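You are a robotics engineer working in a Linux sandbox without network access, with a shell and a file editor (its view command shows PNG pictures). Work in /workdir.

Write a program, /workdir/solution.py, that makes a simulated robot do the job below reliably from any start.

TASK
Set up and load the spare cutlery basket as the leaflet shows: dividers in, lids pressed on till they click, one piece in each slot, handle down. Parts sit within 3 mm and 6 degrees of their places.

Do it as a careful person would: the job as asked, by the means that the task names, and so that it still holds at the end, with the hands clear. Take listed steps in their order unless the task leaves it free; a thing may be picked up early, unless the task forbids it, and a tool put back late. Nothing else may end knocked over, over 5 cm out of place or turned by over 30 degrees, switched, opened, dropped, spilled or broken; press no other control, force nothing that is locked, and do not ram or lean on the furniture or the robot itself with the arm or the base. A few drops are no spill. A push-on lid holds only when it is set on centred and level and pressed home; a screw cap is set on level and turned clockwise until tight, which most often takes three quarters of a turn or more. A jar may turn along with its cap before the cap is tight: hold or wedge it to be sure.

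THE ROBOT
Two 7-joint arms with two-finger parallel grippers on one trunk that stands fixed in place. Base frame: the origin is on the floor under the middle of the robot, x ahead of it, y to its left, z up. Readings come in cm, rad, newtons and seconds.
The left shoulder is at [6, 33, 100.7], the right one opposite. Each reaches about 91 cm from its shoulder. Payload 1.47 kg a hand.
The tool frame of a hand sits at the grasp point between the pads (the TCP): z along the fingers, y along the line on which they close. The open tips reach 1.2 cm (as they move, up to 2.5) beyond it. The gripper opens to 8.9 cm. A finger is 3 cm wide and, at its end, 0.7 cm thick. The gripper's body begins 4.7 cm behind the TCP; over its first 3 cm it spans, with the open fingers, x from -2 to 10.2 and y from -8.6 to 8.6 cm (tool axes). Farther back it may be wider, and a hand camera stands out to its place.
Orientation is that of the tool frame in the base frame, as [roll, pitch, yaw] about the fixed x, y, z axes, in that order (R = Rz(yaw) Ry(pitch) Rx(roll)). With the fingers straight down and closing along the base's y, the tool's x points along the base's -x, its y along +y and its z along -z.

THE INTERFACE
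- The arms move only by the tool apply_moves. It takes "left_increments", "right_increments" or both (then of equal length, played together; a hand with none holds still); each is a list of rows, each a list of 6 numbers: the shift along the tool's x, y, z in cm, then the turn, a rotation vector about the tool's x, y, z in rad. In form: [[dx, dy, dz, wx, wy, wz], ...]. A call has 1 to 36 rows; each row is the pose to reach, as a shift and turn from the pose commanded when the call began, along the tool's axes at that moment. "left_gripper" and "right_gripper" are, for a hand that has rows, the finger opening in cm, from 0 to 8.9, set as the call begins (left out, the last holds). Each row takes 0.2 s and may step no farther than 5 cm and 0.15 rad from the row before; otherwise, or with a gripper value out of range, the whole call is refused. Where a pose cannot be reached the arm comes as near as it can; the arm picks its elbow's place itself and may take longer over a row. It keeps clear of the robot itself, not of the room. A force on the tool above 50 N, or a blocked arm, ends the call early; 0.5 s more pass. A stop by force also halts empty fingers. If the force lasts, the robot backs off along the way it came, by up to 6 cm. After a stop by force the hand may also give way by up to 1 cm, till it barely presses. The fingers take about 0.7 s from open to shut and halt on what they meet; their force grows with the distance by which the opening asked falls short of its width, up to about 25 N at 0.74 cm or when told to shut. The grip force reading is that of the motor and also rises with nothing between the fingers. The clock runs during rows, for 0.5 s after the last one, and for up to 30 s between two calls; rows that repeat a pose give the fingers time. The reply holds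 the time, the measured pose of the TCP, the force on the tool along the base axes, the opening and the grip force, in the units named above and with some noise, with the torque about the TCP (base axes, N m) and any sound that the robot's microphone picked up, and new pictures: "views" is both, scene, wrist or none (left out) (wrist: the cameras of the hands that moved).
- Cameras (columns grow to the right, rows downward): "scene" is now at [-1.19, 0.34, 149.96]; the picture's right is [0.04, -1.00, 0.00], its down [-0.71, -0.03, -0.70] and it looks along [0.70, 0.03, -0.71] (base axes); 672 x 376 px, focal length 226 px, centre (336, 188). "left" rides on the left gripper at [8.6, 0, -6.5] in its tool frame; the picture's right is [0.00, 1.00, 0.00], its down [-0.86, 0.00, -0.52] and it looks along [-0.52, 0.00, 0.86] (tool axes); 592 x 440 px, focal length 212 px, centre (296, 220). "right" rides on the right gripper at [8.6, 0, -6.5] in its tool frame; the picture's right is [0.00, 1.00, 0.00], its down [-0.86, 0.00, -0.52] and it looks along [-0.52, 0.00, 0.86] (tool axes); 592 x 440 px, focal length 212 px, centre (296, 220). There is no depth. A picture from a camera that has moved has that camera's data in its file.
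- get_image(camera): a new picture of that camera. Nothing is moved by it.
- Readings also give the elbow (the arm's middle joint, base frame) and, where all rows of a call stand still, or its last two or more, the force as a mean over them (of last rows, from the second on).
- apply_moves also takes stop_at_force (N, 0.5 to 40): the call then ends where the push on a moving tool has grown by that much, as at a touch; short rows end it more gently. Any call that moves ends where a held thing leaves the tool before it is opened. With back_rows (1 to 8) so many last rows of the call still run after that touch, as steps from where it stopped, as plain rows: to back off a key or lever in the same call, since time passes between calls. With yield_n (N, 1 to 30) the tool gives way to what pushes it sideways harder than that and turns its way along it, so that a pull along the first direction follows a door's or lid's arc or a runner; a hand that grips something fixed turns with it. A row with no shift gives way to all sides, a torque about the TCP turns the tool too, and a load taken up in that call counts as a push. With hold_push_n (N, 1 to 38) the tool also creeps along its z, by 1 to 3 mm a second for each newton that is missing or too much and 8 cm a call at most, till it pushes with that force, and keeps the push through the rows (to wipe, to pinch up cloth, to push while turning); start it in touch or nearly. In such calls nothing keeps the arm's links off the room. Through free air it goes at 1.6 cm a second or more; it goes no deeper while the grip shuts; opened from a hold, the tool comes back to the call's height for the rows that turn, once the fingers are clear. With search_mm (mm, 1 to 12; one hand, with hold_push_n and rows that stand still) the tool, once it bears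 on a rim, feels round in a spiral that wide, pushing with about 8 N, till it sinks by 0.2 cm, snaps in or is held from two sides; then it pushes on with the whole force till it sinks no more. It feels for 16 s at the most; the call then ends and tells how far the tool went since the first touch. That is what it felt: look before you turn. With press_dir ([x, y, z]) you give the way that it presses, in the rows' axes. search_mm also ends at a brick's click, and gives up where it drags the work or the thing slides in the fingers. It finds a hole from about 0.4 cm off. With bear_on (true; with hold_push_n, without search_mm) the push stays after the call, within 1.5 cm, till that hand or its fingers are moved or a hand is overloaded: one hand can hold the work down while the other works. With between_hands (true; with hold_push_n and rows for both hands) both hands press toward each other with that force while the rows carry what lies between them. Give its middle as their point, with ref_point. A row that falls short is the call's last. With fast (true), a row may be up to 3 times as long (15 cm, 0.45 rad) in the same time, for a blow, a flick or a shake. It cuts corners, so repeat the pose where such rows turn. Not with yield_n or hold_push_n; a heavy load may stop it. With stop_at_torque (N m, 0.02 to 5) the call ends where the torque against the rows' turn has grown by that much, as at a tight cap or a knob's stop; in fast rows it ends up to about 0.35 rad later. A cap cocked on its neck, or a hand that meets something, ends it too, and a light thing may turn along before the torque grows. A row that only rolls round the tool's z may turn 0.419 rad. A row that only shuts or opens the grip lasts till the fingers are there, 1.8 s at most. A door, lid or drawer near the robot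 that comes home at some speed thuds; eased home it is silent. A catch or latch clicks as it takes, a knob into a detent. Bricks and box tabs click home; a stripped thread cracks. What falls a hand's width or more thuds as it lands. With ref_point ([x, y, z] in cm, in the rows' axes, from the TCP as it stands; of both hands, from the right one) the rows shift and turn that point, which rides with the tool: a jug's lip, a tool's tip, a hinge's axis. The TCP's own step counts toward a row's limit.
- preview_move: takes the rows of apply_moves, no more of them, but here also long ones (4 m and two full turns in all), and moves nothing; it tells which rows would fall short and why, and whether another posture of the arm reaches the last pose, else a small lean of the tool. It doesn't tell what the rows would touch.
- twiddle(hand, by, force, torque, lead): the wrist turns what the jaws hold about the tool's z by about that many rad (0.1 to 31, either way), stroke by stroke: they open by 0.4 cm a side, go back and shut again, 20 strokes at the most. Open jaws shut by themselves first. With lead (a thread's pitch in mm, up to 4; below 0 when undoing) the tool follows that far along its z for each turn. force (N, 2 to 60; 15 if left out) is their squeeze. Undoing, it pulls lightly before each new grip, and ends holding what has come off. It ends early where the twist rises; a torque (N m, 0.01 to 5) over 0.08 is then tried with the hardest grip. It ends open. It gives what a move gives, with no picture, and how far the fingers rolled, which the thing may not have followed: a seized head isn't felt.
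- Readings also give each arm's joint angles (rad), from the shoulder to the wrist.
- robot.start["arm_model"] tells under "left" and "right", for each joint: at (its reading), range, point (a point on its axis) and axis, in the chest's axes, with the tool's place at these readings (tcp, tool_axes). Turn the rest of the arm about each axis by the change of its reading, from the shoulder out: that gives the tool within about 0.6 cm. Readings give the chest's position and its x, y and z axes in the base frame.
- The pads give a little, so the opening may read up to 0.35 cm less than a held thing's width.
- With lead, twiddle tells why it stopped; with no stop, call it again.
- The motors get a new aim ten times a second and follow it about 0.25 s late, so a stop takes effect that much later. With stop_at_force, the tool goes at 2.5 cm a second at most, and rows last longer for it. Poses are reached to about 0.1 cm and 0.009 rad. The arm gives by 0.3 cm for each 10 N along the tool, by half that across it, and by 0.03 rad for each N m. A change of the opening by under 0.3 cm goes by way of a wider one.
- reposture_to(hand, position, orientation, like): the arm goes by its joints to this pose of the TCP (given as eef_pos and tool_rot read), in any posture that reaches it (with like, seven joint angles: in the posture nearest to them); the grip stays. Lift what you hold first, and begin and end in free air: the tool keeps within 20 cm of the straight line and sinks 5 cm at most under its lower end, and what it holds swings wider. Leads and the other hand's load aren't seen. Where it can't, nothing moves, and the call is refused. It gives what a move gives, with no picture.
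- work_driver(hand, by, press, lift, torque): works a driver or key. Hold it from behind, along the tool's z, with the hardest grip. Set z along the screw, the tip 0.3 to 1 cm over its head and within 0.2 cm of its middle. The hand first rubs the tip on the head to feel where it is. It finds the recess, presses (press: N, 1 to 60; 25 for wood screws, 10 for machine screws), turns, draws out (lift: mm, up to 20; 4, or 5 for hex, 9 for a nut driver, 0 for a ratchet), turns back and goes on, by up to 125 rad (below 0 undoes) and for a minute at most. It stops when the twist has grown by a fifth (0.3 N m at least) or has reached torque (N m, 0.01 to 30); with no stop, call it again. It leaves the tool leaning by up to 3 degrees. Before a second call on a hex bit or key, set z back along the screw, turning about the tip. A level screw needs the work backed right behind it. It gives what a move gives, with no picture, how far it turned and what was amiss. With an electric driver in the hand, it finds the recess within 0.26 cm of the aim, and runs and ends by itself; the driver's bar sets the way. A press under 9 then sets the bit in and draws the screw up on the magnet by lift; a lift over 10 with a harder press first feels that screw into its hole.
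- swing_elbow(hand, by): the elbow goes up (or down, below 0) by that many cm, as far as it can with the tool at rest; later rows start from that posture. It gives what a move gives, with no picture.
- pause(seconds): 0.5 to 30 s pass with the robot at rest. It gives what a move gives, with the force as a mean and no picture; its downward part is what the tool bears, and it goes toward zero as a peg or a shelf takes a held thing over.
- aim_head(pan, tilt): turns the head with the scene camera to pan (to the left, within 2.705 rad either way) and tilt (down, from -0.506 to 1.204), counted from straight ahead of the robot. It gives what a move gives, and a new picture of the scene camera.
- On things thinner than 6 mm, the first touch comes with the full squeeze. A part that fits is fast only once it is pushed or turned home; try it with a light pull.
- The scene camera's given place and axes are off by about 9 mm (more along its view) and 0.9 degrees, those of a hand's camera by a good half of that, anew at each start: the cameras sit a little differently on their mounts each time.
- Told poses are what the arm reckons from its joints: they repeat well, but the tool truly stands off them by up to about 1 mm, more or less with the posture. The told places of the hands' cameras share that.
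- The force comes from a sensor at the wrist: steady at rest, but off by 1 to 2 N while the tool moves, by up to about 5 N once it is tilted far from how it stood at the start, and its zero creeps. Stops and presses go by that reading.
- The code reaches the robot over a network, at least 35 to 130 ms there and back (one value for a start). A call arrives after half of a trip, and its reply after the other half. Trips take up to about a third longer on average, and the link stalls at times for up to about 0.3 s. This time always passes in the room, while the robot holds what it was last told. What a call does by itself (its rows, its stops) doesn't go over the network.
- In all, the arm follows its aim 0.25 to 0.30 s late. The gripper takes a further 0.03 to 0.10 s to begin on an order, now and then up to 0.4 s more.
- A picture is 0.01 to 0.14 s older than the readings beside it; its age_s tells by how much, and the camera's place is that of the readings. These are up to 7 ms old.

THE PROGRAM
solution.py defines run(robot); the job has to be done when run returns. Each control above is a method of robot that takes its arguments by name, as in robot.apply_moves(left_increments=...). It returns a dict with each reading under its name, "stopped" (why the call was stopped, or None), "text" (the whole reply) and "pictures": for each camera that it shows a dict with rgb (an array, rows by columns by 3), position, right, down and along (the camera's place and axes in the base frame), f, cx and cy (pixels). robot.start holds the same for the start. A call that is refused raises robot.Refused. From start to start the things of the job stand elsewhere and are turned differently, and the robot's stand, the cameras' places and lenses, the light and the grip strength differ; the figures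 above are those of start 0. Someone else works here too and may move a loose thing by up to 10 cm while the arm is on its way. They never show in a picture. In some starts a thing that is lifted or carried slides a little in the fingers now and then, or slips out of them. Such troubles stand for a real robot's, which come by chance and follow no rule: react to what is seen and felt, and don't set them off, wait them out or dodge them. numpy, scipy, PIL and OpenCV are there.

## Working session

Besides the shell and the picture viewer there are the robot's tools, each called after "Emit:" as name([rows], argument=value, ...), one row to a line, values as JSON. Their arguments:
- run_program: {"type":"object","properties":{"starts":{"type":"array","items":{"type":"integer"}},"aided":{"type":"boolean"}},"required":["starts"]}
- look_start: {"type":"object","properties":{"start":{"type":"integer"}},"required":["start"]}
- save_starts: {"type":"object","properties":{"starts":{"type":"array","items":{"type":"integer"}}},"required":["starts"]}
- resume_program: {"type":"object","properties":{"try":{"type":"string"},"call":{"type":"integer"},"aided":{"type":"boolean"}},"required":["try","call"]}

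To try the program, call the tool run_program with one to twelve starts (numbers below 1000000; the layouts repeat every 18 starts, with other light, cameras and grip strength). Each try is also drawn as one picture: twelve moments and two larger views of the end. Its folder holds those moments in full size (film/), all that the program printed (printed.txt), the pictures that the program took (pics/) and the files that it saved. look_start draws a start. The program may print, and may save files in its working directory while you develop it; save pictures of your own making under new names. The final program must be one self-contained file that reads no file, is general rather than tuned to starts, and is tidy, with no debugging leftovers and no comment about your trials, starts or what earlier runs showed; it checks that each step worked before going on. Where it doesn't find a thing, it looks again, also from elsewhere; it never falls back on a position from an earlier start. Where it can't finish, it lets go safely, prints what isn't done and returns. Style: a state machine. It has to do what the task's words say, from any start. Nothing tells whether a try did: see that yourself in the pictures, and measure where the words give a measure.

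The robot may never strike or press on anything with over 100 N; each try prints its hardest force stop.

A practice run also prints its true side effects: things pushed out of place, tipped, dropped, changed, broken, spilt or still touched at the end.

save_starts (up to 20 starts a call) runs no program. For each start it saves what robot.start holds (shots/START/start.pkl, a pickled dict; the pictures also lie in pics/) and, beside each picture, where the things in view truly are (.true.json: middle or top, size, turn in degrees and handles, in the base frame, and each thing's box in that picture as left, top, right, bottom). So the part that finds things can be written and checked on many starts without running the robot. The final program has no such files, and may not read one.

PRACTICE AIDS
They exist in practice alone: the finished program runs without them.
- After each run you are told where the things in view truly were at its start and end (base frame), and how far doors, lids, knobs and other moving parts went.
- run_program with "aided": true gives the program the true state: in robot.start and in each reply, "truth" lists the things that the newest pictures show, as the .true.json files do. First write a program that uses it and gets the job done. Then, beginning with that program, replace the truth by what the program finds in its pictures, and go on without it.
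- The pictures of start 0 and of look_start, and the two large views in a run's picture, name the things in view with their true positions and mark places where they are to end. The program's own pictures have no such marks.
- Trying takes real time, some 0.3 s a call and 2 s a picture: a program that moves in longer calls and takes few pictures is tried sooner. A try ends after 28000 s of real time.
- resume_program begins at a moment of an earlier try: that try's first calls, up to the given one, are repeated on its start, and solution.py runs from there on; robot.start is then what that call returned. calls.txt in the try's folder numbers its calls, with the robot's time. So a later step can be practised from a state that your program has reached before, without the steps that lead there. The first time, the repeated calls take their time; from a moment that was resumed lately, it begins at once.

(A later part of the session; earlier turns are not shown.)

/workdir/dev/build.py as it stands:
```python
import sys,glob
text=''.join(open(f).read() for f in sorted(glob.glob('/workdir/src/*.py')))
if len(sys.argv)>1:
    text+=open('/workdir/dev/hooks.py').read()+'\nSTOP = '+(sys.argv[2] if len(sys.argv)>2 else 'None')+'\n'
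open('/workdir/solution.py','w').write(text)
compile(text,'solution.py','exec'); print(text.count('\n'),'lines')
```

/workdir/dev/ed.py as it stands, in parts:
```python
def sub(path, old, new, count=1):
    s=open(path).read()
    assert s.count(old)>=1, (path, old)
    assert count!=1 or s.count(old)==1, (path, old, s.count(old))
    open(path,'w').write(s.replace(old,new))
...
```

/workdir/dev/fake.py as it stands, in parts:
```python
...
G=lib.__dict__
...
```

```bash
cd /workdir && cat src/d_arm.py src/e_bench.py
```

```text
# ---------------------------------------------------------------- moving

class Trouble(Exception):
    """A step did not go as planned."""


class Refusal(Trouble):
    """The robot would not or could not make a move."""


class Displaced(Trouble):
    """The basket is not where it was."""


class Part:
    """One part: its kind, and its pose on the table or, while it is held, in the tool frame."""

    def __init__(self, kind, pose):
        self.kind, self.pose = kind, pose

    def boxes(self, frame=np.eye(4), margin=0.0):
        return boxes_at(frame @ self.pose, self.kind.boxes, margin)


class Linkage:
    """An arm's joints: where they put the tool, and which angles suit a pose best."""

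    # The easy range of each joint, the strain per radian beyond it, and the strain per radian within.
    EASY = np.array([(-1.4, -0.9, -1.0, 1.15, -1.5, -0.9, -2.5), (1.4, 1.3, 1.0, 2.7, 1.5, 1.8, 2.5)])
    BEYOND = np.array((1.0, 1.0, 1.0, 3.3, 1.0, 2.0, 3.0))
    WITHIN = np.array((0.05, 0.05, 0.45, 0.0, 0.3, 0.05, 0.1))
    SEEDS = np.array([(0, 0.3, 0, 1.7, swivel, bend, roll) for swivel, bend in ((0, 1), (1.3, 0.6), (-1.3, 0.6))
                      for roll in (-2, 0, 2)], float)

    def __init__(self, model, chest):
        self.rest, self.limits = np.array(model["at"]), np.array(model["range"]).T + ((0.12,), (-0.12,))
        self.limits[0, 3] = 0.7
        self.points = placed(chest, model["point"])
        self.axes = unit(np.array(model["axis"])) @ chest[:3, :3].T
        self.tool = chest @ pose_of(model["tcp"], np.transpose(model["tool_axes"]))

    def forward(self, angles):
        """For each row of angles: the tool's pose, and each joint's point and axis."""
        frames, points, axes = np.tile(np.eye(4), (len(angles), 1, 1)), [], []
        for point, axis, change in zip(self.points, self.axes, (angles - self.rest).T):
            points.append(frames[:, :3, :3] @ point + frames[:, :3, 3])
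            axes.append(frames[:, :3, :3] @ axis)
            joint = np.tile(np.eye(4), (len(angles), 1, 1))
            joint[:, :3, :3] = Rotation.from_rotvec(change[:, None] * axis).as_matrix()
            joint[:, :3, 3] = point - joint[:, :3, :3] @ point
            frames = frames @ joint
        return frames @ self.tool, np.stack(points, 1), np.stack(axes, 1)

    def solve(self, goals, angles, ease=(3.0,) * 22):
        """From these angles on, reach each goal, easing the joints on the way; gives angles and strains."""
        for weight in (*ease, *[0.003] * 8):
            tools, points, axes = self.forward(angles)
            twist = Rotation.from_matrix(goals[:, :3, :3] @ tools[:, :3, :3].transpose(0, 2, 1)).as_rotvec()
            miss = np.c_[goals[:, :3, 3] - tools[:, :3, 3], 20 * twist]
            effect = np.concatenate([np.cross(axes, tools[:, None, :3, 3] - points), 20 * axes], 2)
            beyond = angles - np.clip(angles, *self.EASY)
            slope = self.BEYOND ** 2 * beyond + self.WITHIN ** 2 * angles
            stiffness = weight * (self.BEYOND ** 2 * (beyond != 0) + self.WITHIN ** 2) + 1
            step = np.linalg.solve(effect @ effect.transpose(0, 2, 1) + stiffness[:, None] * np.eye(7),
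                                   effect @ miss[..., None] - weight * slope[..., None])[..., 0]
            angles = np.clip(angles + step / np.maximum(np.abs(step).max(1, keepdims=True) / 0.4, 1), *self.limits)
        strains = ((self.BEYOND * beyond) ** 2 + (self.WITHIN * angles) ** 2).sum(1)
        return angles, np.where(np.linalg.norm(miss, axis=1) < 0.15, strains, np.inf)

    def postures(self, goals):
        """For each goal, the angles and strains of the postures that the seeds lead to."""
        angles, strains = self.solve(np.repeat(goals, len(self.SEEDS), 0), np.tile(self.SEEDS, (len(goals), 1)))
        return angles.reshape(len(goals), -1, 7), strains.reshape(len(goals), -1)

    def strains(self, goals):
        """How hard each goal is to reach: about 0 if easy, over 2 if awkward, infinite if out of reach."""
        return self.postures(goals)[1].min(1)

    def swings(self, first, last, count):
        """That many swings from one posture to another, each ending on the straight line between them.

        Gives each one's last pose and angles, and the tool's way; nothing if the tool would stray far.
        """
        angles = np.linspace(first, last, count + 1)
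        poses = self.forward(angles)[0]
        poses[:, :3, 3] = np.linspace(poses[0, :3, 3], poses[-1, :3, 3], count + 1)
        angles, strains = self.solve(poses, angles, ease=(0.003,) * 6)
        ways = [self.forward(np.linspace(*pair, 24 // count + 1))[0] for pair in zip(angles, angles[1:])]
        for places in (way[:, :3, 3] for way in ways):
            astray = np.linalg.norm(places - np.linspace(places[0], places[-1], len(places)), axis=1).max()
            if astray > 16 or places[:, 2].min() < places[[0, -1], 2].min() - 4 or np.isinf(strains[1:]).any():
                return [], []
        return list(zip(poses[1:], angles[1:])), np.concatenate(ways)


class Link:
    """The robot's controls, and the newest readings."""

    def __init__(self, robot):
        self.robot, self.readings = robot, dict(robot.start)

    def call(self, control, **arguments):
        try:
            reply = getattr(self.robot, control)(**arguments)
        except self.robot.Refused as refusal:
            raise Refusal(f"{control} was refused: {refusal}") from None
        self.readings.update(reply)
        return reply


class Arm:
    """One arm, with its camera and what it holds."""

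    # How far to rise before a swing, to sink after it, and to draw back toward the robot for it.
    DETOURS = ((0, 0, 0), (0, 5, 0), (5, 0, 0), (5, 5, 0), (10, 0, 0), (10, 5, 0), (5, 10, 0), (10, 10, 0), (10, 5, 6),
               (10, 10, 6), (16, 5, 0), (16, 10, 0), (16, 10, 10), (22, 10, 0), (22, 18, 0), (22, 18, 10),
               (22, 22, 16))

    def __init__(self, link, side):
        readings = link.readings
        self.link, self.side, self.sign = link, side, 1 if side == "left" else -1
        self.linkage = Linkage(readings["arm_model"][side],
                               pose_of(readings["chest position"], np.transpose(readings["chest axes"])))
        self.correction, self.load, self.heard = np.eye(4), None, ""
        self.scatter = np.zeros(3)

    def reading(self, name):
        return np.array(self.link.readings[f"{self.side}_{name}"], float)

    @property
    def pose(self):
        return pose_of(self.reading("eef_pos"), Rotation.from_euler("xyz", self.reading("tool_rot")).as_matrix())

    @property
    def opening(self):
        return float(self.reading("gripper_width"))

    @property
    def aim(self):
        """The pose last commanded, from which rows count: the tool stands a little off it."""
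        return shift(*-self.scatter) @ self.pose

    def boxes(self):
        """The hand and what it holds, in the tool frame."""
        return hand_boxes(self.opening) + (self.load.boxes() if self.load else [])

    def holding_at(self, pose):
        """The tool's pose that brings the load to this pose."""
        return pose @ inverse(self.load.pose)

    def pads(self):
        """The place between the pads, in the load's frame: there it slides and tilts most easily."""
        return shift(*placed(inverse(self.load.pose), (0, 0, 1.5)))

    def sight_load(self, view, spread, screens=(), reach=10.0, shape=None):
        """Measure how the load, or that shape of it, sits in the fingers."""
        kind = self.load.kind
        fit = refine(view, self.pose @ self.load.pose, shape or kind, spread, screens, reach, self.pads())
        if fit.share < 0.35:
            raise Trouble(f"the {kind.name} does not sit in the fingers as it should")
        self.load.pose = inverse(self.pose) @ fit.pose

    def match_load(self, views, spans, screens=(), head=True):
        """Find how far a piece has slid and tilted in the fingers."""
        pose = match_piece(views, self.pose @ self.load.pose, self.load.kind, self.pads(), spans, screens, head)
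        self.load.pose = inverse(self.pose) @ pose

    def sight_hanging(self, view):
        """Measure how a piece hangs from its head.  A small twist is hard to tell, so little of it is believed."""
        self.match_load([view], (1.2, 0, 14), head=False)
        self.sight_load(view, (0.03, 0.1, 0.05, 0.01, 1, 2), reach=6.0)
        twist = twist_of(view, self.pose @ self.load.pose, self.load.kind)
        self.load.pose = self.load.pose @ turn("x", np.clip(twist ** 3 / (twist ** 2 + 9), -12, 12))

    def feel_load(self, lower, view):
        """The load's origin hangs that much lower than it seemed, on the same line of sight."""
        pose = self.pose @ self.load.pose
        sight = (pose - self.pose @ inverse(view.tool) @ view.camera)[:3, 3]
        self.load.pose = inverse(self.pose) @ shift(*sight * -lower / sight[2]) @ pose

    def look(self):
        picture = self.link.call("get_image", camera=self.side)["pictures"][self.side]
        return View(picture, self.pose, self.opening, self.correction)

    def order(self, control, goal, **arguments):
        """Give an order that moves the arm to a goal; tells whether a touch ended it."""
        moving = apart(self.pose, goal)[0] > 0.3
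        reply = self.link.call(control, **arguments)
        miss = self.pose[:3, 3] - goal[:3, 3]
        self.scatter = 0.65 * miss * (np.linalg.norm(miss) < 0.2)
        self.heard += reply["text"]
        lost = "left the tool" in reply["text"]
        if self.load and (self.opening < 0.15 or lost and f"({self.side} hand)" in reply["text"]):
            self.load = None
            raise Trouble("the part slipped out of the fingers")
        if "out of reach" in reply["text"]:
            raise Refusal(f"the {self.side} arm fell short")
        if moving and (lost or reply["stopped"] and "stop_at_force" not in arguments):
            raise Trouble(f"the {self.side} arm was stopped: {reply['stopped']}")
        return bool(reply["stopped"])

    def move(self, *legs, grip=None, limit=None):
        """Go straight to each (pose, cm per row) in turn; tells whether a touch of limit N ended it."""
        waypoints = [self.aim]
        for goal, pace in legs:
            start, step = waypoints[-1], step_between(waypoints[-1], goal)
            count = int(np.ceil(max(np.linalg.norm(step[:3]) / pace, np.linalg.norm(step[3:]) / 0.1) - 1e-3))
            waypoints += [start @ nudge(step * (index + 1) / count) for index in range(count)]
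        waypoints = waypoints[1:] + waypoints[-1:]
        options = {"stop_at_force": limit} if limit else {}
        if grip is not None:
            options[f"{self.side}_gripper"] = grip
        for first in range(0, len(waypoints), 36):
            rows = waypoints[first:first + 36]
            options[f"{self.side}_increments"] = [step_between(self.aim, pose).tolist() for pose in rows]
            if self.order("apply_moves", rows[-1], **options):
                return True
        return False

    def open(self, opening):
        self.load = None
        if abs(self.opening - opening) > 0.3:
            self.move(grip=opening)

    def close(self, load, width):
        """Shut the fingers on a part of this width."""
        self.move(grip=0.0)
        if not max(width - 0.4, 0.2) < self.opening < width + 0.3:
            raise Trouble(f"the fingers did not get hold of the {load.kind.name}")
        self.load = load

    def back_off(self):
        """Let go of anything but the load, and rise till the hand and the load are well above the lids."""
        self.move(grip=0.0 if self.load else min(self.opening + 1.2, 8.8))
        lowest = placed(self.pose, skin(self.boxes()))[:, 2].min()
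        rise = MAT_Z + BASKET.top + (4 if self.load else 9) - lowest
        if rise > 0:
            self.move((raised(self.pose, rise), 2))

    def travel(self, goal, obstacles):
        """Swing by the joints to a pose, in shorter swings if the robot will not make a long one."""
        try:
            self.follow(*self.route(goal, obstacles, (1, 3)))
        except Refusal:
            self.follow(*self.route(goal, obstacles, (3,)))

    def follow(self, before, swings, after):
        if before:
            self.move(*[(pose, 3.5) for pose in before])
        for pose, angles in swings:
            self.order("reposture_to", pose, hand=self.side, position=pose[:3, 3].tolist(), like=angles.tolist(),
                       orientation=Rotation.from_matrix(pose[:3, :3]).as_euler("xyz").tolist())
        if after:
            self.move(*[(pose, 3.0) for pose in after])

    def route(self, goal, obstacles, counts):
        """A free way to a pose: straight moves as far as need be, one of counts swings, and straight moves."""
        starts = np.array([shift(-back, 0, rise) @ self.pose for rise, _, back in self.DETOURS])
        ends = np.array([shift(-back / 2, 0, fall) @ goal for _, fall, back in self.DETOURS])
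        now = np.tile(self.reading("joint angles"), (len(starts), 1))
        firsts, first_strains = self.linkage.solve(starts, now, ease=(0.003,) * 6)
        choices, strains = self.linkage.postures(np.array([goal]))
        choice = np.argmin(strains[0] + 0.12 * np.abs(choices[0] - now[0]).max(1))
        lasts, last_strains = self.linkage.solve(ends, np.tile(choices[0, choice], (len(ends), 1)), ease=(3.0,) * 4)
        points = skin(self.boxes(), 1.5)

        def room(tools):
            return clearance(np.vstack([placed(tool, points) for tool in tools]), obstacles)

        for wanted, count, (index, (rise, fall, back)) in product((3.0, 1.5), counts, enumerate(self.DETOURS)):
            if np.isinf(last_strains[index]) or (rise and np.isinf(first_strains[index])):
                continue
            needed = min(wanted, room([starts[index], ends[index]]) - 0.2)
            swings, way = self.linkage.swings(firsts[index], lasts[index], count) if needed > 1.0 else ([], [])
            if swings and room(way) >= needed:
                return ([raised(starts[0], rise - back / 2), starts[index]] if rise else [],
                        swings[:-1] + [(ends[index], lasts[index])],
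                        [raised(goal, fall - back / 4), goal] if fall else [])
        raise Trouble(f"the {self.side} arm found no free way")


# ---------------------------------------------------------------- what is known of the table

TABLE = box((25, 130), (-90, 90), (MAT_Z - 10, MAT_Z))
# The room that the leaflet may take up, in the frame of the basket as first found.
LEAFLET = box((10.5, 45), (-35, 35), (0, 27))


def camera_at(place, way, lean):
    """The tool's pose that puts its camera at a place, toward the heading way and leaning that way."""
    return shift(*place) @ turn("z", way) @ hand_over(0, 0, lean, depth=0) @ shift(-8.6, 0, 6.5)


def middle_of(part):
    return placed(part.pose, part.kind.boxes[0].pose[:3, 3])


def settled(pose):
    """A part's measured pose, taken as level unless it clearly tilts."""
    return pose if pose[2, 2] < np.cos(np.radians(3.5)) else levelled(pose, pose[2, 3])


class Bench:
    """The basket, the parts that are in it and those that are loose, as last seen."""

    def __init__(self):
        self.basket = self.home = self.front = None
        self.loose, self.holders, self.fitted = [], [], []

    def obstacles(self, but=None):
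        """Everything on the table but one loose part."""
        if self.basket is None:
            return [box((25, 130), (-90, 90), (MAT_Z, MAT_Z + 12))]
        boxes = self.holders + boxes_at(self.home, [LEAFLET]) + boxes_at(self.basket, BASKET.body)
        boxes += [one for part in self.fitted for one in part.boxes(self.basket)]
        return boxes + [one for part in self.loose if part is not but for one in part.boxes()]

    def note_loose(self, parts):
        """Take these for the loose parts; the first ones seen also tell where the stands and rails are."""
        self.loose = sorted(parts, key=lambda part: -part.pose[1, 3])
        if self.front is None:
            self.holders = [one for part in parts for one in boxes_at(settled(part.pose), part.kind.holder)]
            dividers = [part.pose[:3, 3] for part in parts if part.kind is DIVIDER]
            self.front = shift(*np.median(dividers or [placed(self.basket, (-16, 0, 0))], axis=0))

    def standing(self, frame):
        """The boxes of the cutlery that stands in the basket."""
        return [one for part in self.fitted if part.kind in PIECES for one in part.boxes(frame)]

    def fit_basket(self, view, guess, spread, screens=()):
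        assembly = Assembly([(part.kind, part.pose) for part in self.fitted if part.kind not in PIECES])
        return refine(view, guess, assembly, spread, list(screens) + self.standing(guess), 10.0, shift(z=BASKET.top))

    def find_basket(self, view, centre):
        """Look for the basket all round a place; tells whether it is there."""
        guesses = guess_baskets(view, centre) + ([] if self.basket is None else [self.basket])
        fits = [self.fit_basket(view, guess, (1, 1, 0.7, 1, 1, 3)) for guess in guesses]
        pose, share = max(fits, key=lambda fit: fit.share, default=(None, 0))
        if share > 0.55:
            self.basket = levelled(pose @ shift(z=BASKET.top), MAT_Z)
            self.home = self.basket if self.home is None else self.home
        return share > 0.55

    def sight_basket(self, view, screens=()):
        """The basket's pose as this picture shows it."""
        fit = self.fit_basket(view, self.basket, (0.5, 0.5, 0.15, 0.3, 0.3, 2), screens)
        if fit.share < 0.5:
            raise Displaced("the basket is not where it was")
        self.basket = levelled(fit.pose @ shift(z=BASKET.top), MAT_Z)
        return levelled(fit.pose @ shift(z=BASKET.top), fit.pose[2, 3])

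    def sight_lid(self, view, place):
        """The basket's pose, that of a lid near this place in the basket's frame, and the share seen of it."""
        basket = self.sight_basket(view, boxes_at(self.basket @ place, LID.boxes, 0.2))
        fit = refine(view, basket @ place, LID, (0.4, 0.4, 0.4, 3, 3, 3))
        return basket, inverse(basket) @ fit.pose, fit.share


def crowding(points, obstacles, wanted):
    """A cost for points that come nearer to something than wanted; infinite where they touch."""
    room = clearance(points, obstacles)
    return 3 * max(1 - room / wanted, 0) if room > 0 else np.inf


def reach_costs(arm, tools, rise):
    """The arm's strain at each tool pose and that much above it, whichever is more."""
    goals = np.array([(tool, raised(tool, rise)) for tool in tools])
    return arm.linkage.strains(goals.reshape(-1, 4, 4)).reshape(-1, 2).max(1)


def grip_costs(arm, pose, grips):
    """How well the arm can hold a part at this pose with each grip."""
    return reach_costs(arm, [pose @ grip.tool for grip in grips], 10) + [grip.dislike for grip in grips]


def cheapest(options, costs, aim):
    if not np.isfinite(costs).any():
        raise Trouble(f"there is no way to {aim}")
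    return options[int(np.argmin(costs))]
```

```bash
cd /workdir && cat src/f_job.py
```

```text
# ---------------------------------------------------------------- the job

class State(Enum):
    FIND_BASKET = auto()
    CALIBRATE = auto()
    INSPECT = auto()
    SEARCH = auto()
    CHOOSE = auto()
    PICK = auto()
    LAY_DOWN = auto()
    INSERT_DIVIDER = auto()
    SET_LID = auto()
    PRESS_LID = auto()
    HAND_OVER = auto()
    INSERT_PIECE = auto()
    RECOVER = auto()
    FINISH = auto()
    DONE = auto()


# Which arm takes which loose part, by which end and grip, and whether only to pass it to the other arm.
Plan = namedtuple("Plan", "arm part flip grip relay")

MOST_TROUBLES = 6


class Job:
    """The state machine.  Each state has a method of its name, which gives the next state."""

    def __init__(self, robot):
        link = Link(robot)
        self.arms = [Arm(link, "left"), Arm(link, "right")]
        self.bench, self.todo = Bench(), list(STEPS)
        self.parked, self.calibrated = [], []
        self.plan = self.arm = None
        self.troubles, self.searches = [], 0

    def run(self, state=State.FIND_BASKET):
        while state is not State.DONE:
            try:
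                state = getattr(self, state.name.lower())()
            except Trouble as trouble:
                print(f"{self.todo[0].label if self.todo else 'at the end'}: {trouble}")
                self.troubles.append(trouble)
                state = State.RECOVER

    # ------------------------------------------------------------ helpers

    @property
    def step(self):
        return self.todo[0]

    def other(self, arm):
        return self.arms[arm is self.arms[0]]

    def go(self, arm, goal):
        """Bring one hand to a pose, with the other out of the way unless it offers a part."""
        other = self.other(arm)
        if not other.load:
            self.park(other)
        self.parked = [side for side in self.parked if side != arm.side]
        arm.travel(goal, [TABLE] + self.bench.obstacles() + boxes_at(other.pose, other.boxes()))

    def park(self, arm):
        if arm.side not in self.parked:
            other = self.other(arm)
            arm.travel(camera_at((40, 40 * arm.sign, MAT_Z + 39), -40 * arm.sign, 15),
                       [TABLE] + self.bench.obstacles() + boxes_at(other.pose, other.boxes()))
            self.parked.append(arm.side)

    def look_from(self, place, lean=31):
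        """A picture from a place, straight down unless the hand leans more, by the hand that gets there best."""
        arms = [arm for arm in self.arms if arm.load] or self.arms
        options = [(arm, camera_at(place, way, lean)) for arm in arms for way in (0, -35 * arm.sign)]
        costs = [arm.linkage.strains(np.array([tool]))[0] + 0.02 * abs(place[1] - 33 * arm.sign)
                 + 0.01 * abs(heading(tool)) for arm, tool in options]
        arm, tool = cheapest(options, costs, "look there")
        if not arm.load:
            arm.open(0.0)
        self.go(arm, tool)
        return arm.look()

    def lid_place(self):
        """Where the lid of this step's bay lies on the basket."""
        return next(part.pose for part in self.bench.fitted
                    if part.kind is LID and abs(part.pose[1, 3] - self.step.place[1, 3]) < 1)

    def pressing(self, arm, pose):
        """The tool's pose with its finger tips on top of this step's divider or lid, near the middle."""
        top = self.step.kind.top
        presses = [Grip(hand_over(1.5 * np.cos(np.radians(lean)), top + corner_drop(lean), lean), dislike)
                   for lean, dislike in ((20, 0.0), (30, 0.2), (42, 0.6))]
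        return pose @ cheapest(presses, grip_costs(arm, pose, presses), "press there").tool

    def step_done(self, pose):
        self.bench.fitted.append(Part(self.todo.pop(0).kind, pose))
        self.troubles, self.searches = [], 0
        return State.CHOOSE

    # ------------------------------------------------------------ finding

    def find_basket(self):
        middle = np.array((68, -4)) if self.bench.basket is None else self.bench.basket[:2, 3]
        for x, y in middle + ((0, 0), (0, 24), (0, -24), (10, 0), (-10, 0)):
            if self.bench.find_basket(self.look_from((x - 14, y, MAT_Z + 40)), (x, y)):
                if self.arm:
                    return self.use_load() if self.arm.load else State.INSPECT
                return State.CALIBRATE
        raise Trouble("the basket is nowhere to be seen")

    def calibrate(self):
        """Each hand looks at the basket's rim from several sides, to learn how its camera sits."""
        for arm in sorted(self.arms, key=lambda arm: arm.side in self.parked):
            if arm.side in self.calibrated:
                continue
            side = arm.sign
            tools = [camera_at(placed(self.bench.basket, (x, y * side, BASKET.top + z)), way * side, lean)
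                     for x, y, z, way, lean in ((-5, 2, 20, 0, 31), (-10, 10, 20, -90, 45),
                                                (-18, 4, 13, -170, -35), (-11, 13, 17, 90, -10))]
            arm.open(0.0)
            views = []
            for tool, strain in zip(tools, arm.linkage.strains(np.array(tools))):
                if np.isfinite(strain):
                    self.go(arm, tool)
                    views.append(arm.look())
            arm.correction, fit = calibrate(views, self.bench.basket)
            if len(views) < 2 or fit.share < 0.5:
                raise Trouble(f"the {arm.side} camera's pictures of the basket do not agree")
            self.bench.basket = levelled(fit.pose, MAT_Z)
            self.calibrated.append(arm.side)
        return State.SEARCH

    def inspect(self):
        """After trouble, look or feel whether this step's part has come to its place all the same."""
        arm, kind, place = self.arm, self.step.kind, self.step.place
        if kind in PIECES:
            view = self.look_from(placed(self.bench.basket, (place[0, 3] - 20, place[1, 3], 27)), lean=55)
            there = stands_out(view, kind, self.bench.sight_basket(view) @ place)
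            return self.step_done(place) if there else State.SEARCH
        tool = self.pressing(arm, self.bench.basket @ place)
        arm.open(0.0)
        self.go(arm, raised(tool, 8))
        arm.move((raised(tool, 1), 0.5), (raised(tool, -1), 0.2), limit=5)
        height = arm.pose[2, 3] - tool[2, 3]
        arm.move((raised(tool, max(height, 0) + 7) @ shift(-5), 3))
        if kind is LID:
            return State.PRESS_LID if -0.5 < height < 1.0 else State.SEARCH
        return self.step_done(place) if abs(height) < 0.45 else State.SEARCH

    def search(self):
        """Look the table over for loose parts, each time from other places."""
        x, z, y = ((-21, 32, 33), (-12, 38, 26), (-26, 27, 38))[self.searches % 3]
        self.searches += 1
        kinds, parts = {step.kind for step in self.todo}, []
        stretches = [(y, 33), (0, 0), (-y, -33)]
        for camera_y, middle_y in stretches[::-1] if "left" in self.parked else stretches:
            view = self.look_from(placed(self.bench.home, (x, camera_y, z)))
            centre, size = placed(self.bench.home, (-8, middle_y, 0))[:2], (24, 26 if middle_y else 16)
            for kind in kinds:
                for pose in find_parts(view, kind, centre, size, self.bench.basket):
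                    part = Part(kind, pose)
                    if clearance([middle_of(part)], [one for known in parts for one in known.boxes()]) > 0.6:
                        parts.append(part)
        self.bench.note_loose(parts)
        return State.CHOOSE

    # ------------------------------------------------------------ taking a part

    def choose(self):
        """Settle the part, arm and grip for the next step."""
        if not self.todo:
            return State.FINISH
        kind, place = self.step.kind, self.bench.basket @ self.step.place
        parts = [part for part in self.bench.loose if part.kind is kind]
        if not parts and self.searches < 3:
            return State.SEARCH
        if not parts:
            raise Trouble(f"no loose {kind.name} is to be seen")
        plans, costs = [], []
        for rank, part in enumerate(parts):
            grips, obstacles = kind.grips(part.pose), self.bench.obstacles(but=part)
            last_grips = kind.head_grips() if kind in PIECES else grips
            for arm in self.arms:
                own, others = (grip_costs(one, place, last_grips) for one in (arm, self.other(arm)))
                direct, relayed = (others.min(), own.min()) if kind in PIECES else (own, others.min())
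                for flip in (0,) if kind in PIECES else (0, 180):
                    pose = settled(part.pose) @ turn("z", flip)
                    taking = grip_costs(arm, pose, grips) + rank + [
                        crowding(placed(pose @ grip.tool, skin(hand_boxes(kind.opening))), obstacles, 0.6)
                        for grip in grips]
                    for relay, finishing in ((False, direct), (True, relayed + 3)):
                        plans += [Plan(arm, part, flip, grip, relay) for grip in range(len(grips))]
                        costs += list(taking + finishing)
            if min(costs) < rank + 4.5:
                break
        self.plan = cheapest(plans, costs, f"take a {kind.name}")
        self.arm, self.plan.arm.heard = self.plan.arm, ""
        return State.PICK

    def pick(self):
        """Look at the part again from just above, then take it."""
        arm, part, flip, grip, _ = self.plan
        kind, planned = part.kind, settled(part.pose) @ turn("z", flip)
        arm.open(kind.opening)
        self.go(arm, raised(planned @ kind.grips(planned)[grip].tool, 9))
        centre = middle_of(part)
        view = arm.look()
        near = [pose for pose in find_parts(view, kind, centre[:2], (9, 9), self.bench.basket, planned)
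                if np.linalg.norm(middle_of(Part(kind, pose)) - centre) < 2]
        if not near:
            raise Trouble(f"the {kind.name} is not where it was")
        if kind in PIECES:
            ends = [settled(lying_pose(view, near[0], kind))]
        else:
            ends = [settled(near[0]) @ turn("z", way) for way in (0, 180)]
        part.pose = min(ends, key=lambda pose: apart(pose, planned)[1])
        if apart(part.pose, planned)[1] > 15:
            return State.CHOOSE
        tool = part.pose @ kind.grips(part.pose)[grip].tool
        arm.move((raised(tool, 3), 3))
        if arm.move((raised(tool, 0.6), 0.5), (tool, 0.2), limit=4):
            if arm.pose[2, 3] > tool[2, 3] + 0.4:
                raise Trouble(f"the fingers met something above the {kind.name}")
            arm.move((raised(arm.pose, 0.08), 1))
        tool = raised(tool, arm.pose[2, 3] - tool[2, 3])
        arm.close(Part(kind, inverse(tool) @ part.pose), kind.width)
        self.bench.loose.remove(part)
        arm.move((raised(tool, 2), 1), (raised(tool, 6), 2.5))
        return self.use_load()

    def use_load(self):
        """The state that goes on with the part in the hand."""
        if self.arm is not self.plan.arm:
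            return State.INSERT_PIECE
        if self.plan.relay:
            return State.LAY_DOWN
        return {DIVIDER: State.INSERT_DIVIDER, LID: State.SET_LID}.get(self.step.kind, State.HAND_OVER)

    def lay_down(self):
        """Put the part down, to be taken by the other hand or anew by the same one."""
        self.set_aside(self.arm, self.other(self.plan.arm) if self.plan.relay else self.plan.arm)
        return State.CHOOSE

    def set_aside(self, arm, taker):
        """Set the load on a free spot before the basket, where the taker can pick it up."""
        kind, obstacles = arm.load.kind, self.bench.obstacles()
        if kind in PIECES:
            lying, ways = shift(-kind.length / 2, 0, kind.half_thickness), (90, -90)
        else:
            lying, ways = np.eye(4), (0, 60, -60)
        spots = [levelled(self.bench.front @ shift(x, y), MAT_Z) @ turn("z", way) @ lying
                 for x in (0, -2.5) for y in range(-24, 25, 6) for way in ways]
        points = skin(hand_boxes(arm.opening + 1.4) + arm.load.boxes())
        costs = np.array([crowding(placed(arm.holding_at(spot), points), obstacles, 1.0) for spot in spots])
        costs += reach_costs(arm, [arm.holding_at(spot) for spot in spots], 6)
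        for index in np.flatnonzero(np.isfinite(costs)):
            costs[index] += grip_costs(taker, spots[index], kind.grips(spots[index])).min()
            costs[index] += 0.02 * np.linalg.norm(spots[index][:2, 3] - arm.pose[:2, 3])
        spot = cheapest(spots, costs, f"lay the {kind.name} down")
        tool = arm.holding_at(spot)
        self.go(arm, raised(tool, 6))
        fingers = placed(tool, skin(hand_boxes(arm.opening)))[:, 2].min()
        tool = raised(tool, max(MAT_Z - fingers, 0))
        arm.move((raised(tool, 1.5), 2.5))
        arm.move((raised(tool, 0.6), 0.5), (raised(tool, -1), 0.15), limit=3)
        arm.open(arm.opening + 1.4)
        self.bench.loose.insert(0, Part(kind, spot))
        arm.move((raised(tool, 8), 3))

    # ------------------------------------------------------------ dividers and lids

    def insert_divider(self):
        arm, place = self.arm, self.step.place
        mouth = BASKET.top - BASKET.floor
        before = raised(arm.holding_at(self.bench.basket @ place @ shift(-17.5)), mouth + 2)
        self.go(arm, before)
        for aside in ((0, 0), (0.12, 0), (-0.12, 0), (0, 0.12), (0, -0.12)):
            arm.sight_load(arm.look(), (0.4, 0.15, 0.1, 0.1, 0.3, 0.5))
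            arm.move((raised(arm.holding_at(self.bench.basket @ place), mouth + 2), 3))
            basket = self.bench.sight_basket(arm.look(), arm.load.boxes(arm.pose, 0.15))
            seat = arm.holding_at(basket @ shift(*aside) @ place)
            arm.move((raised(seat, mouth + 0.5), 1))
            if not arm.move((raised(seat, mouth - 1.2), 0.15), limit=4):
                break
            arm.move((raised(seat, mouth + 2), 1), (before, 3))
        else:
            raise Trouble("the divider does not go into its grooves")
        arm.move((raised(seat, 0.6), 0.5), (raised(seat, -0.4), 0.15), limit=6)
        if arm.pose[2, 3] > seat[2, 3] + 0.4:
            raise Trouble("the divider sticks half way")
        arm.open(DIVIDER.opening)
        arm.move((raised(seat, 8), 3))
        view = arm.look()
        goal = self.bench.sight_basket(view) @ place
        fit = refine(view, goal, DIVIDER, (0.1, 0.3, 0.3, 0.1, 2, 2), reach=4.0, pivot=shift(z=DIVIDER.top))
        if fit.share < 0.4 or apart(fit.pose, goal)[0] > 0.5:
            raise Trouble("the divider is not seen in its grooves")
        return self.step_done(place)

    def set_lid(self):
        """Lower the lid over its two pegs; if it comes to rest on top of them, lift it and aim anew."""
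        arm, place = self.arm, self.step.place
        self.go(arm, raised(arm.holding_at(self.bench.basket @ place), 3.5))
        for aside in ((0, 0), (0, 0), (0, 0), (0.25, 0), (-0.25, 0), (0, 0.25), (0, -0.25)):
            view = arm.look()
            arm.sight_load(view, (0.4, 0.2, 0.3, 1, 5, 1))
            basket = self.bench.sight_basket(view, arm.load.boxes(arm.pose, 0.15))
            seat = arm.holding_at(basket @ shift(*aside) @ place)
            distance, angle = apart(arm.pose, raised(seat, 3.2))
            if distance < 0.9 and angle < 2.5:
                arm.move((raised(seat, 1.3), 1))
                arm.move((raised(seat, -0.3), 0.1), limit=5)
                if arm.pose[2, 3] < seat[2, 3] + 0.5:
                    break
            arm.move((raised(seat, 3), 1))
        else:
            raise Trouble("the lid does not go over its pegs")
        arm.open(LID.opening)
        arm.move((raised(seat, 7), 3))
        return State.PRESS_LID

    def press_lid(self):
        """Press on the lid's middle, beside the slot, till it clicks."""
        arm, place = self.arm, self.step.place
        basket, lid, share = self.bench.sight_lid(arm.look(), place)
        if share < 0.5 or np.linalg.norm((lid - place)[:2, 3]) > 0.35:
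            raise Trouble("the lid is not seen over its pegs")
        tool = self.pressing(arm, basket @ place)
        arm.move((raised(tool, 4), 3), grip=2.6)
        for force in (20, 30):
            arm.move((raised(tool, 0.9), 2))
            arm.move((raised(tool, -1.5), 0.12), limit=force)
            if "snap" in arm.heard or "click" in arm.heard:
                break
        else:
            raise Trouble("the lid did not click")
        arm.move((raised(tool, 7) @ shift(-5), 3))
        _, lid, share = self.bench.sight_lid(arm.look(), place)
        if share < 0.5 or apart(lid, place)[0] > 0.35:
            raise Trouble("the lid is not home")
        return self.step_done(shift(*lid[:2, 3], BASKET.top))

    # ------------------------------------------------------------ cutlery

    def hand_over(self):
        """One hand offers the piece level over the mat, and the other takes it by the head."""
        giver, taker = self.arm, self.other(self.arm)
        kind, obstacles = giver.load.kind, [TABLE] + self.bench.obstacles()
        opening, grips = kind.head.width + 1.2, kind.head_grips()
        hand = skin(hand_boxes(opening))
        giving = boxes_at(inverse(giver.load.pose), hand_boxes(kind.opening))
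        costs = grip_costs(taker, self.bench.basket @ self.step.place, grips)
        costs += [crowding(placed(grip.tool, hand), giving, 1.5) for grip in grips]
        grip = cheapest(grips, costs, "take the piece over").tool
        offers = [levelled(self.bench.front @ shift(0, y), MAT_Z + 7) @ turn("z", way * taker.sign) @ shift(-9)
                  for y in range(-12, 13, 6) for way in (90, 110)]
        points = np.vstack([placed(grip, hand), skin(giving)])
        costs = reach_costs(giver, [giver.holding_at(offer) for offer in offers], 5)
        costs += reach_costs(taker, [offer @ grip for offer in offers], 8)
        costs += [crowding(placed(offer, points), obstacles, 2.5) + 0.01 * abs(abs(heading(offer)) - 90)
                  for offer in offers]
        offer = cheapest(offers, costs, "offer the piece")
        self.go(giver, giver.holding_at(offer))
        taker.open(opening)
        self.go(taker, offer @ grip @ shift(z=-5.5))
        for _ in range(4):
            hands = [one for arm in self.arms for one in boxes_at(arm.pose, hand_boxes(arm.opening), 0.15)]
            views = giver.look(), taker.look()
            giver.match_load(views, (1.5, 0.6, 24), hands)
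            giver.sight_load(views[0], (0.15, 0.2, 0.1, 0.5, 0.5, 0.7), hands, 6.0)
            giver.sight_load(views[1], (0.15, 0.2, 0.1, 0.3, 1.5, 0.3), hands, 10.0, kind.head)
            tool = giver.pose @ giver.load.pose @ grip
            distance, angle = apart(tool, offer @ grip)
            if distance < 1.0 and angle < 4:
                break
            giver.move((giver.holding_at(offer), 1.5))
        else:
            raise Trouble("the piece does not stay as it is offered")
        taker.move((tool @ shift(z=-3.5), 2))
        if taker.move((tool, 0.5), limit=4):
            raise Trouble("the fingers met the piece's head")
        taker.close(Part(kind, inverse(grip)), kind.head.width)
        self.arm = taker
        giver.open(kind.opening)
        giver.move((raised(giver.pose, 6) @ shift(z=-1), 2.5))
        return State.INSERT_PIECE

    def insert_piece(self):
        """Lower the handle into its slot leaning, one corner first; draw that to the walls and right it."""
        arm, kind, along = self.arm, self.step.kind, self.step.place[0, 3]
        slot = shift(along, 0, BASKET.floor - BASKET.top) @ turn("y", -90)
        corner = shift(along - kind.half_thickness, -kind.width / 2, LID.top)

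        def holding(x, y, z, lean=1.0):
            """The tool's pose for the handle's corner this far from its place in the slot's mouth."""
            leaning = corner @ shift(x, y, z) @ turn("y", -14 * lean) @ turn("x", 10 * lean) @ inverse(corner)
            return arm.holding_at(lid @ leaning @ raised(slot, MOUTH))

        lid = self.bench.basket @ self.lid_place()
        self.go(arm, holding(-10.5 - along, 0, 3.5))
        view = arm.look()
        arm.sight_hanging(view)
        self.bench.sight_basket(view, arm.load.boxes(arm.pose, 0.15))
        basket = self.bench.basket
        lid = basket @ self.lid_place()
        arm.move((holding(LID.slots[-1] - along, 0.35, 3.3), 2.5), (holding(0.33, 0.35, 1.8), 1.5))
        for x in (0.33, 0.33, 0.33, 0.0, 0.6):
            view = arm.look()
            arm.sight_hanging(view)
            lid, share = refine(view, basket @ self.lid_place(), LID, (0.15, 0.15, 0.01, 0.01, 0.01, 0.5),
                                arm.load.boxes(arm.pose, 0.15) + self.bench.standing(basket), 5.0)
            if share < 0.4:
                raise Displaced("the slot is not where it was")
            distance, angle = apart(arm.pose, holding(0.33, 0.35, 1.8))
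            if distance < 1.2 and angle < 4:
                if arm.move((holding(x, 0.35, 0.7), 0.4), (holding(x, 0.35, -1.0), 0.1), limit=2.5):
                    arm.feel_load(0.8 * (arm.pose - holding(x, 0.35, -0.19))[2, 3], view)
                z = (arm.pose - holding(x, 0.35, 0))[2, 3]
                righting = [(holding(-0.2, -0.2, z - 0.6 * part, 1 - part), 2) for part in (0.25, 0.5, 0.75, 1)]
                if not arm.move((holding(-0.2, -0.2, z), 0.15), *righting, (holding(0, 0, z - 1.4, 0), 0.3), limit=7):
                    break
                arm.move((raised(arm.pose, 2), 0.5))
            arm.move((holding(0.33, 0.35, 1.8), 1.5))
        else:
            raise Trouble("the handle does not go into its slot")
        seat, opening = arm.holding_at(lid @ slot), kind.head.width + 1.0
        hand, standing = skin(hand_boxes(opening), 0.4), self.bench.standing(basket)
        height = next((height for height in np.arange(0.2, 4, 0.25)
                       if clearance(placed(raised(seat, height), hand), standing) > 0.4), 4.0)
        arm.move((raised(seat, height), 0.5), limit=5)
        if arm.pose[2, 3] > seat[2, 3] + height + 2:
            raise Trouble("the handle sticks in its slot")
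        arm.open(opening)
        arm.move((arm.pose @ shift(z=-4), 2), (raised(arm.pose @ shift(z=-6), 2), 2.5))
        view = arm.look()
        if not stands_out(view, kind, self.bench.sight_basket(view) @ self.lid_place() @ slot):
            raise Trouble("the piece is not seen in its slot")
        return self.step_done(self.lid_place() @ slot)

    # ------------------------------------------------------------ trouble, and the end

    def recover(self):
        """Get the hands clear; then put down what is held, or take stock of the table anew."""
        if len(self.troubles) > MOST_TROUBLES:
            return State.FINISH
        for arm in sorted(self.arms, key=lambda arm: bool(arm.load)):
            if arm.side not in self.parked:
                arm.back_off()
        self.searches = 0
        held = self.arm and self.arm.load
        if held and held.kind is not DIVIDER and not isinstance(self.troubles[-1], Displaced):
            return State.LAY_DOWN
        return State.FIND_BASKET

    def finish(self):
        undone = [step.label for step in self.todo]
        print("Not done: " + ", ".join(undone) if undone else "The basket is set up and loaded.")
        for arm in self.arms:
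            try:
                if arm.load:
                    self.set_aside(arm, arm)
                self.park(arm)
            except Trouble as trouble:
                print(f"The {arm.side} hand stays where it is: {trouble}")
        return State.DONE


def run(robot):
    Job(robot).run()
```

```bash
cd /workdir && cat dev/fake.py && cat dev/sum.py && cat dev/ed.py
```

```text
"""Kinematic stand-in: no physics, no vision.  python3 dev/fake.py X0 Y0 seed [v]"""
from lib import *
import lib, traceback
G=lib.__dict__
class FakeRobot:
    class Refused(Exception): pass
    def __init__(s,verbose):
        s.start=load('/workdir/shots/6/start.pkl'); s.r={k:v for k,v in s.start.items() if k!='pictures'}; s.L=linkages(); s.v=verbose; s.t=0; s.n=0; s.width=0; s.worst=0
    def setp(s,h,p,q):
        s.r[h+'_eef_pos']=p[:3,3].tolist(); s.r[h+'_tool_rot']=Rotation.from_matrix(p[:3,:3]).as_euler('xyz').tolist(); s.r[h+'_joint angles']=list(q)
    def reply(s,stopped=None,text=''): s.n+=1; return dict(s.r,text=text,stopped=stopped)
    def apply_moves(s,**a):
        for h in ('left','right'):
            if h+'_increments' in a:
                p0=tool_of(s.r,h); q=np.array([s.r[h+'_joint angles']]); rows=a[h+'_increments']; text=''
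                p=p0@nudge(np.array(rows[-1])); q,st=s.L[h].solve(np.array([p]),q,ease=(0.3,)*6)
                if np.isinf(st[0]): text='out of reach'
                else: s.worst=max(s.worst,st[0])
                s.setp(h,p,q[0]); s.t+=.2*len(rows)+.7
                if h+'_gripper' in a:
                    g=a[h+'_gripper']; s.r[h+'_gripper_width']=g if g>0 else s.width
                if s.v: print('   ',h[0],'move',show(p),np.round(q[0],1),np.round(st,1))
        return s.reply(text=text+' heard: snap')
    def reposture_to(s,hand,position,orientation,like):
        s.t+=1+np.abs(np.array(like)-s.r[hand+'_joint angles']).max()*1.6
        p=pose_of(position,Rotation.from_euler('xyz',orientation).as_matrix()); s.setp(hand,p,like)
        if s.v: print('   ',hand[0],'swing',show(p),np.round(like,1))
        return s.reply()
def scene(X0,Y0,seed):
    rng=np.random.default_rng(seed); parts=[Part(DIVIDER,shift(X0,Y0+d,MAT_Z)) for d in (5.2,0,-5.2)]
    for k,ys in zip(PIECES,((41.5,37.1,32.7),(27.9,22.8,17.7),(-18.3,-22.7,-27.1),(-31.6,-36,-40.4))): parts+=[Part(k,shift(X0+5.5,Y0+y,76.2)) for y in ys]
    for y in (39,18,-16,-37):
        for _ in range(500):
            if abs(y)>30 and rng.random()<.3: p=shift(X0+rng.uniform(0,10),Y0+np.sign(y)*rng.uniform(49,54),MAT_Z-.8)@turn('z',rng.uniform(0,180))
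            else: p=shift(X0+rng.uniform(-4.5,0),Y0+y+rng.uniform(-4,5),MAT_Z)@turn('z',rng.uniform(0,180))
            if clearance(skin(boxes_at(p,LID.boxes)),[b for o in parts for b in o.boxes()+boxes_at(o.pose,o.kind.holder)])>1.0: break
        parts.append(Part(LID,p))
    return shift(X0+16.2,Y0-1.95,MAT_Z),parts
class FakeView:
    def tint_at(s,n,p): return np.full(len(p),50.)
def simulate(X0,Y0,seed,verbose=False):
    R=FakeRobot(verbose); job=Job(R); B,parts=scene(X0,Y0,seed)
    Arm.look=lambda s: FakeView()
    G['guess_baskets']=lambda v,c: [B]
    G['calibrate']=lambda v,b: (np.eye(4),Fit(b,1))
    G['refine']=lambda views,pose,*a,**k: Fit(pose,1)
    G['match_piece']=lambda v,pose,*a,**k: pose
    G['twist_of']=lambda *a: 0.0; G['lying_pose']=lambda v,p,k: p
    def fp(view,kind,centre,size,*a,**k):
        src=job.bench.loose if job.bench.front is not None else parts
        return [p.pose for p in src if p.kind is kind and (np.abs(middle_of(p)[:2]-centre)<size).all()]
    G['find_parts']=fp
    close=Arm.__dict__.get('_close') or Arm.close; Arm._close=close
    def cl(s,l,w): R.width=w; close(s,l,w); R.width=0
    Arm.close=cl
    state=State.FIND_BASKET; log=[]; t=time.process_time()
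    while state is not State.DONE:
        try:
            if verbose: print(state.name,job.todo[0].label if job.todo else '')
            was=state; state=getattr(job,state.name.lower())()
            if was is State.CHOOSE and state is State.PICK: log.append(job.plan.arm.side[0]+str(job.plan.grip)+('R' if job.plan.relay else ''))
            if len(log)>40: raise Trouble('loop')
        except Trouble as e:
            log.append(f'!! {job.todo[0].label if job.todo else ""} {state.name}: {e}')
            if verbose: traceback.print_exc()
            break
    print((X0,Y0,seed),'t %.0f calls %d cpu %.0f worst %.1f'%(R.t,R.n,time.process_time()-t,R.worst),*log,flush=True); return job
if __name__=='__main__':
    if len(sys.argv)>3: simulate(float(sys.argv[1]),float(sys.argv[2]),int(sys.argv[3]),len(sys.argv)>4)
    else:
        from multiprocessing import Pool
        seed=int(sys.argv[1]) if len(sys.argv)>1 else 0
        def one(a): simulate(*a)
        with Pool(2) as P: P.map(one,[(x,y,seed*100+i) for i,(x,y) in enumerate(((63,-5.5),(63,4.5),(58,-.5),(53,-.5),(53,-5.5),(48,4.5),(48,-10.5),(48,-15.5),(48,-.5),(48,-5.5),(43,-5.5),(43,-.5)))],1)
"""Troubles and retries of some runs."""
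import sys,re,glob
for d in sorted(glob.glob(f'/workdir/runs/{sys.argv[1]}*')):
    L=open(max(glob.glob(d+'/printed.txt')+glob.glob(d+'/**/log.txt',recursive=True),key=lambda f:len(open(f).read()))).read().split('\n'); print('#',d[14:]); state=''; looks=0; out=[]; t=0
    usual={'insert_divider':3,'set_lid':1,'insert_piece':3,'press_lid':2}
    for l in L+['== end']:
        m=re.match(r'  (\d+) t(\d+)',l)
        if m: t=m.group(2); c=m.group(1)
        if l.startswith('=='):
            n=state.split(' ')[0]
            if looks>usual.get(n,99): print('   retries',looks-usual[n],state)
            state=l[3:]; looks=0
        elif l.startswith('  look'): looks+=1
        elif l and not l.startswith((' ','real')): print(f'   [{state.split(" (")[0]}; call {c} t{t}]',l[:200])
        elif 'thud' in l or 'left the tool' in l: print('   ',state.split(' (')[0],re.sub(r' q \[[^]]*\]','',l)[:220])
def sub(path, old, new, count=1):
    s=open(path).read()
    assert s.count(old)>=1, (path, old)
    assert count!=1 or s.count(old)==1, (path, old, s.count(old))
    open(path,'w').write(s.replace(old,new))
def between(path, start, end, new):
    s=open(path).read()
    i=s.index(start); j=s.index(end,i) if end else len(s)
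    open(path,'w').write(s[:i]+new+s[j:])
A,B,C,D,E,F,H=['/workdir/'+x for x in ('src/a_head.py','src/b_model.py','src/c_vision.py','src/d_arm.py','src/e_bench.py','src/f_job.py','dev/hooks.py')]
```

```bash
cd /workdir && export OMP_NUM_THREADS=1 && python3 - <<'E'
import sys; sys.path.insert(0,'dev')
from ed import *
sub('dev/fake.py',"G['twist_of']=lambda *a: 0.0;","G['stands_out']=lambda *a: True; G['twist_of']=lambda *a: 0.0;")
E
cd dev && timeout 400 python3 fake.py 53 -0.5 3; cd .. && python3 dev/build.py dev
```

```text
The basket is set up and loaded.
(53.0, -0.5, 3) t 1005 calls 446 cpu 64 worst 0.2 l0 r0 r0 l0 r0 l0 r0 l0 l0 l0 l0 l0 l0 r0 r0 r0 r0 r0 r0
1705 lines
```

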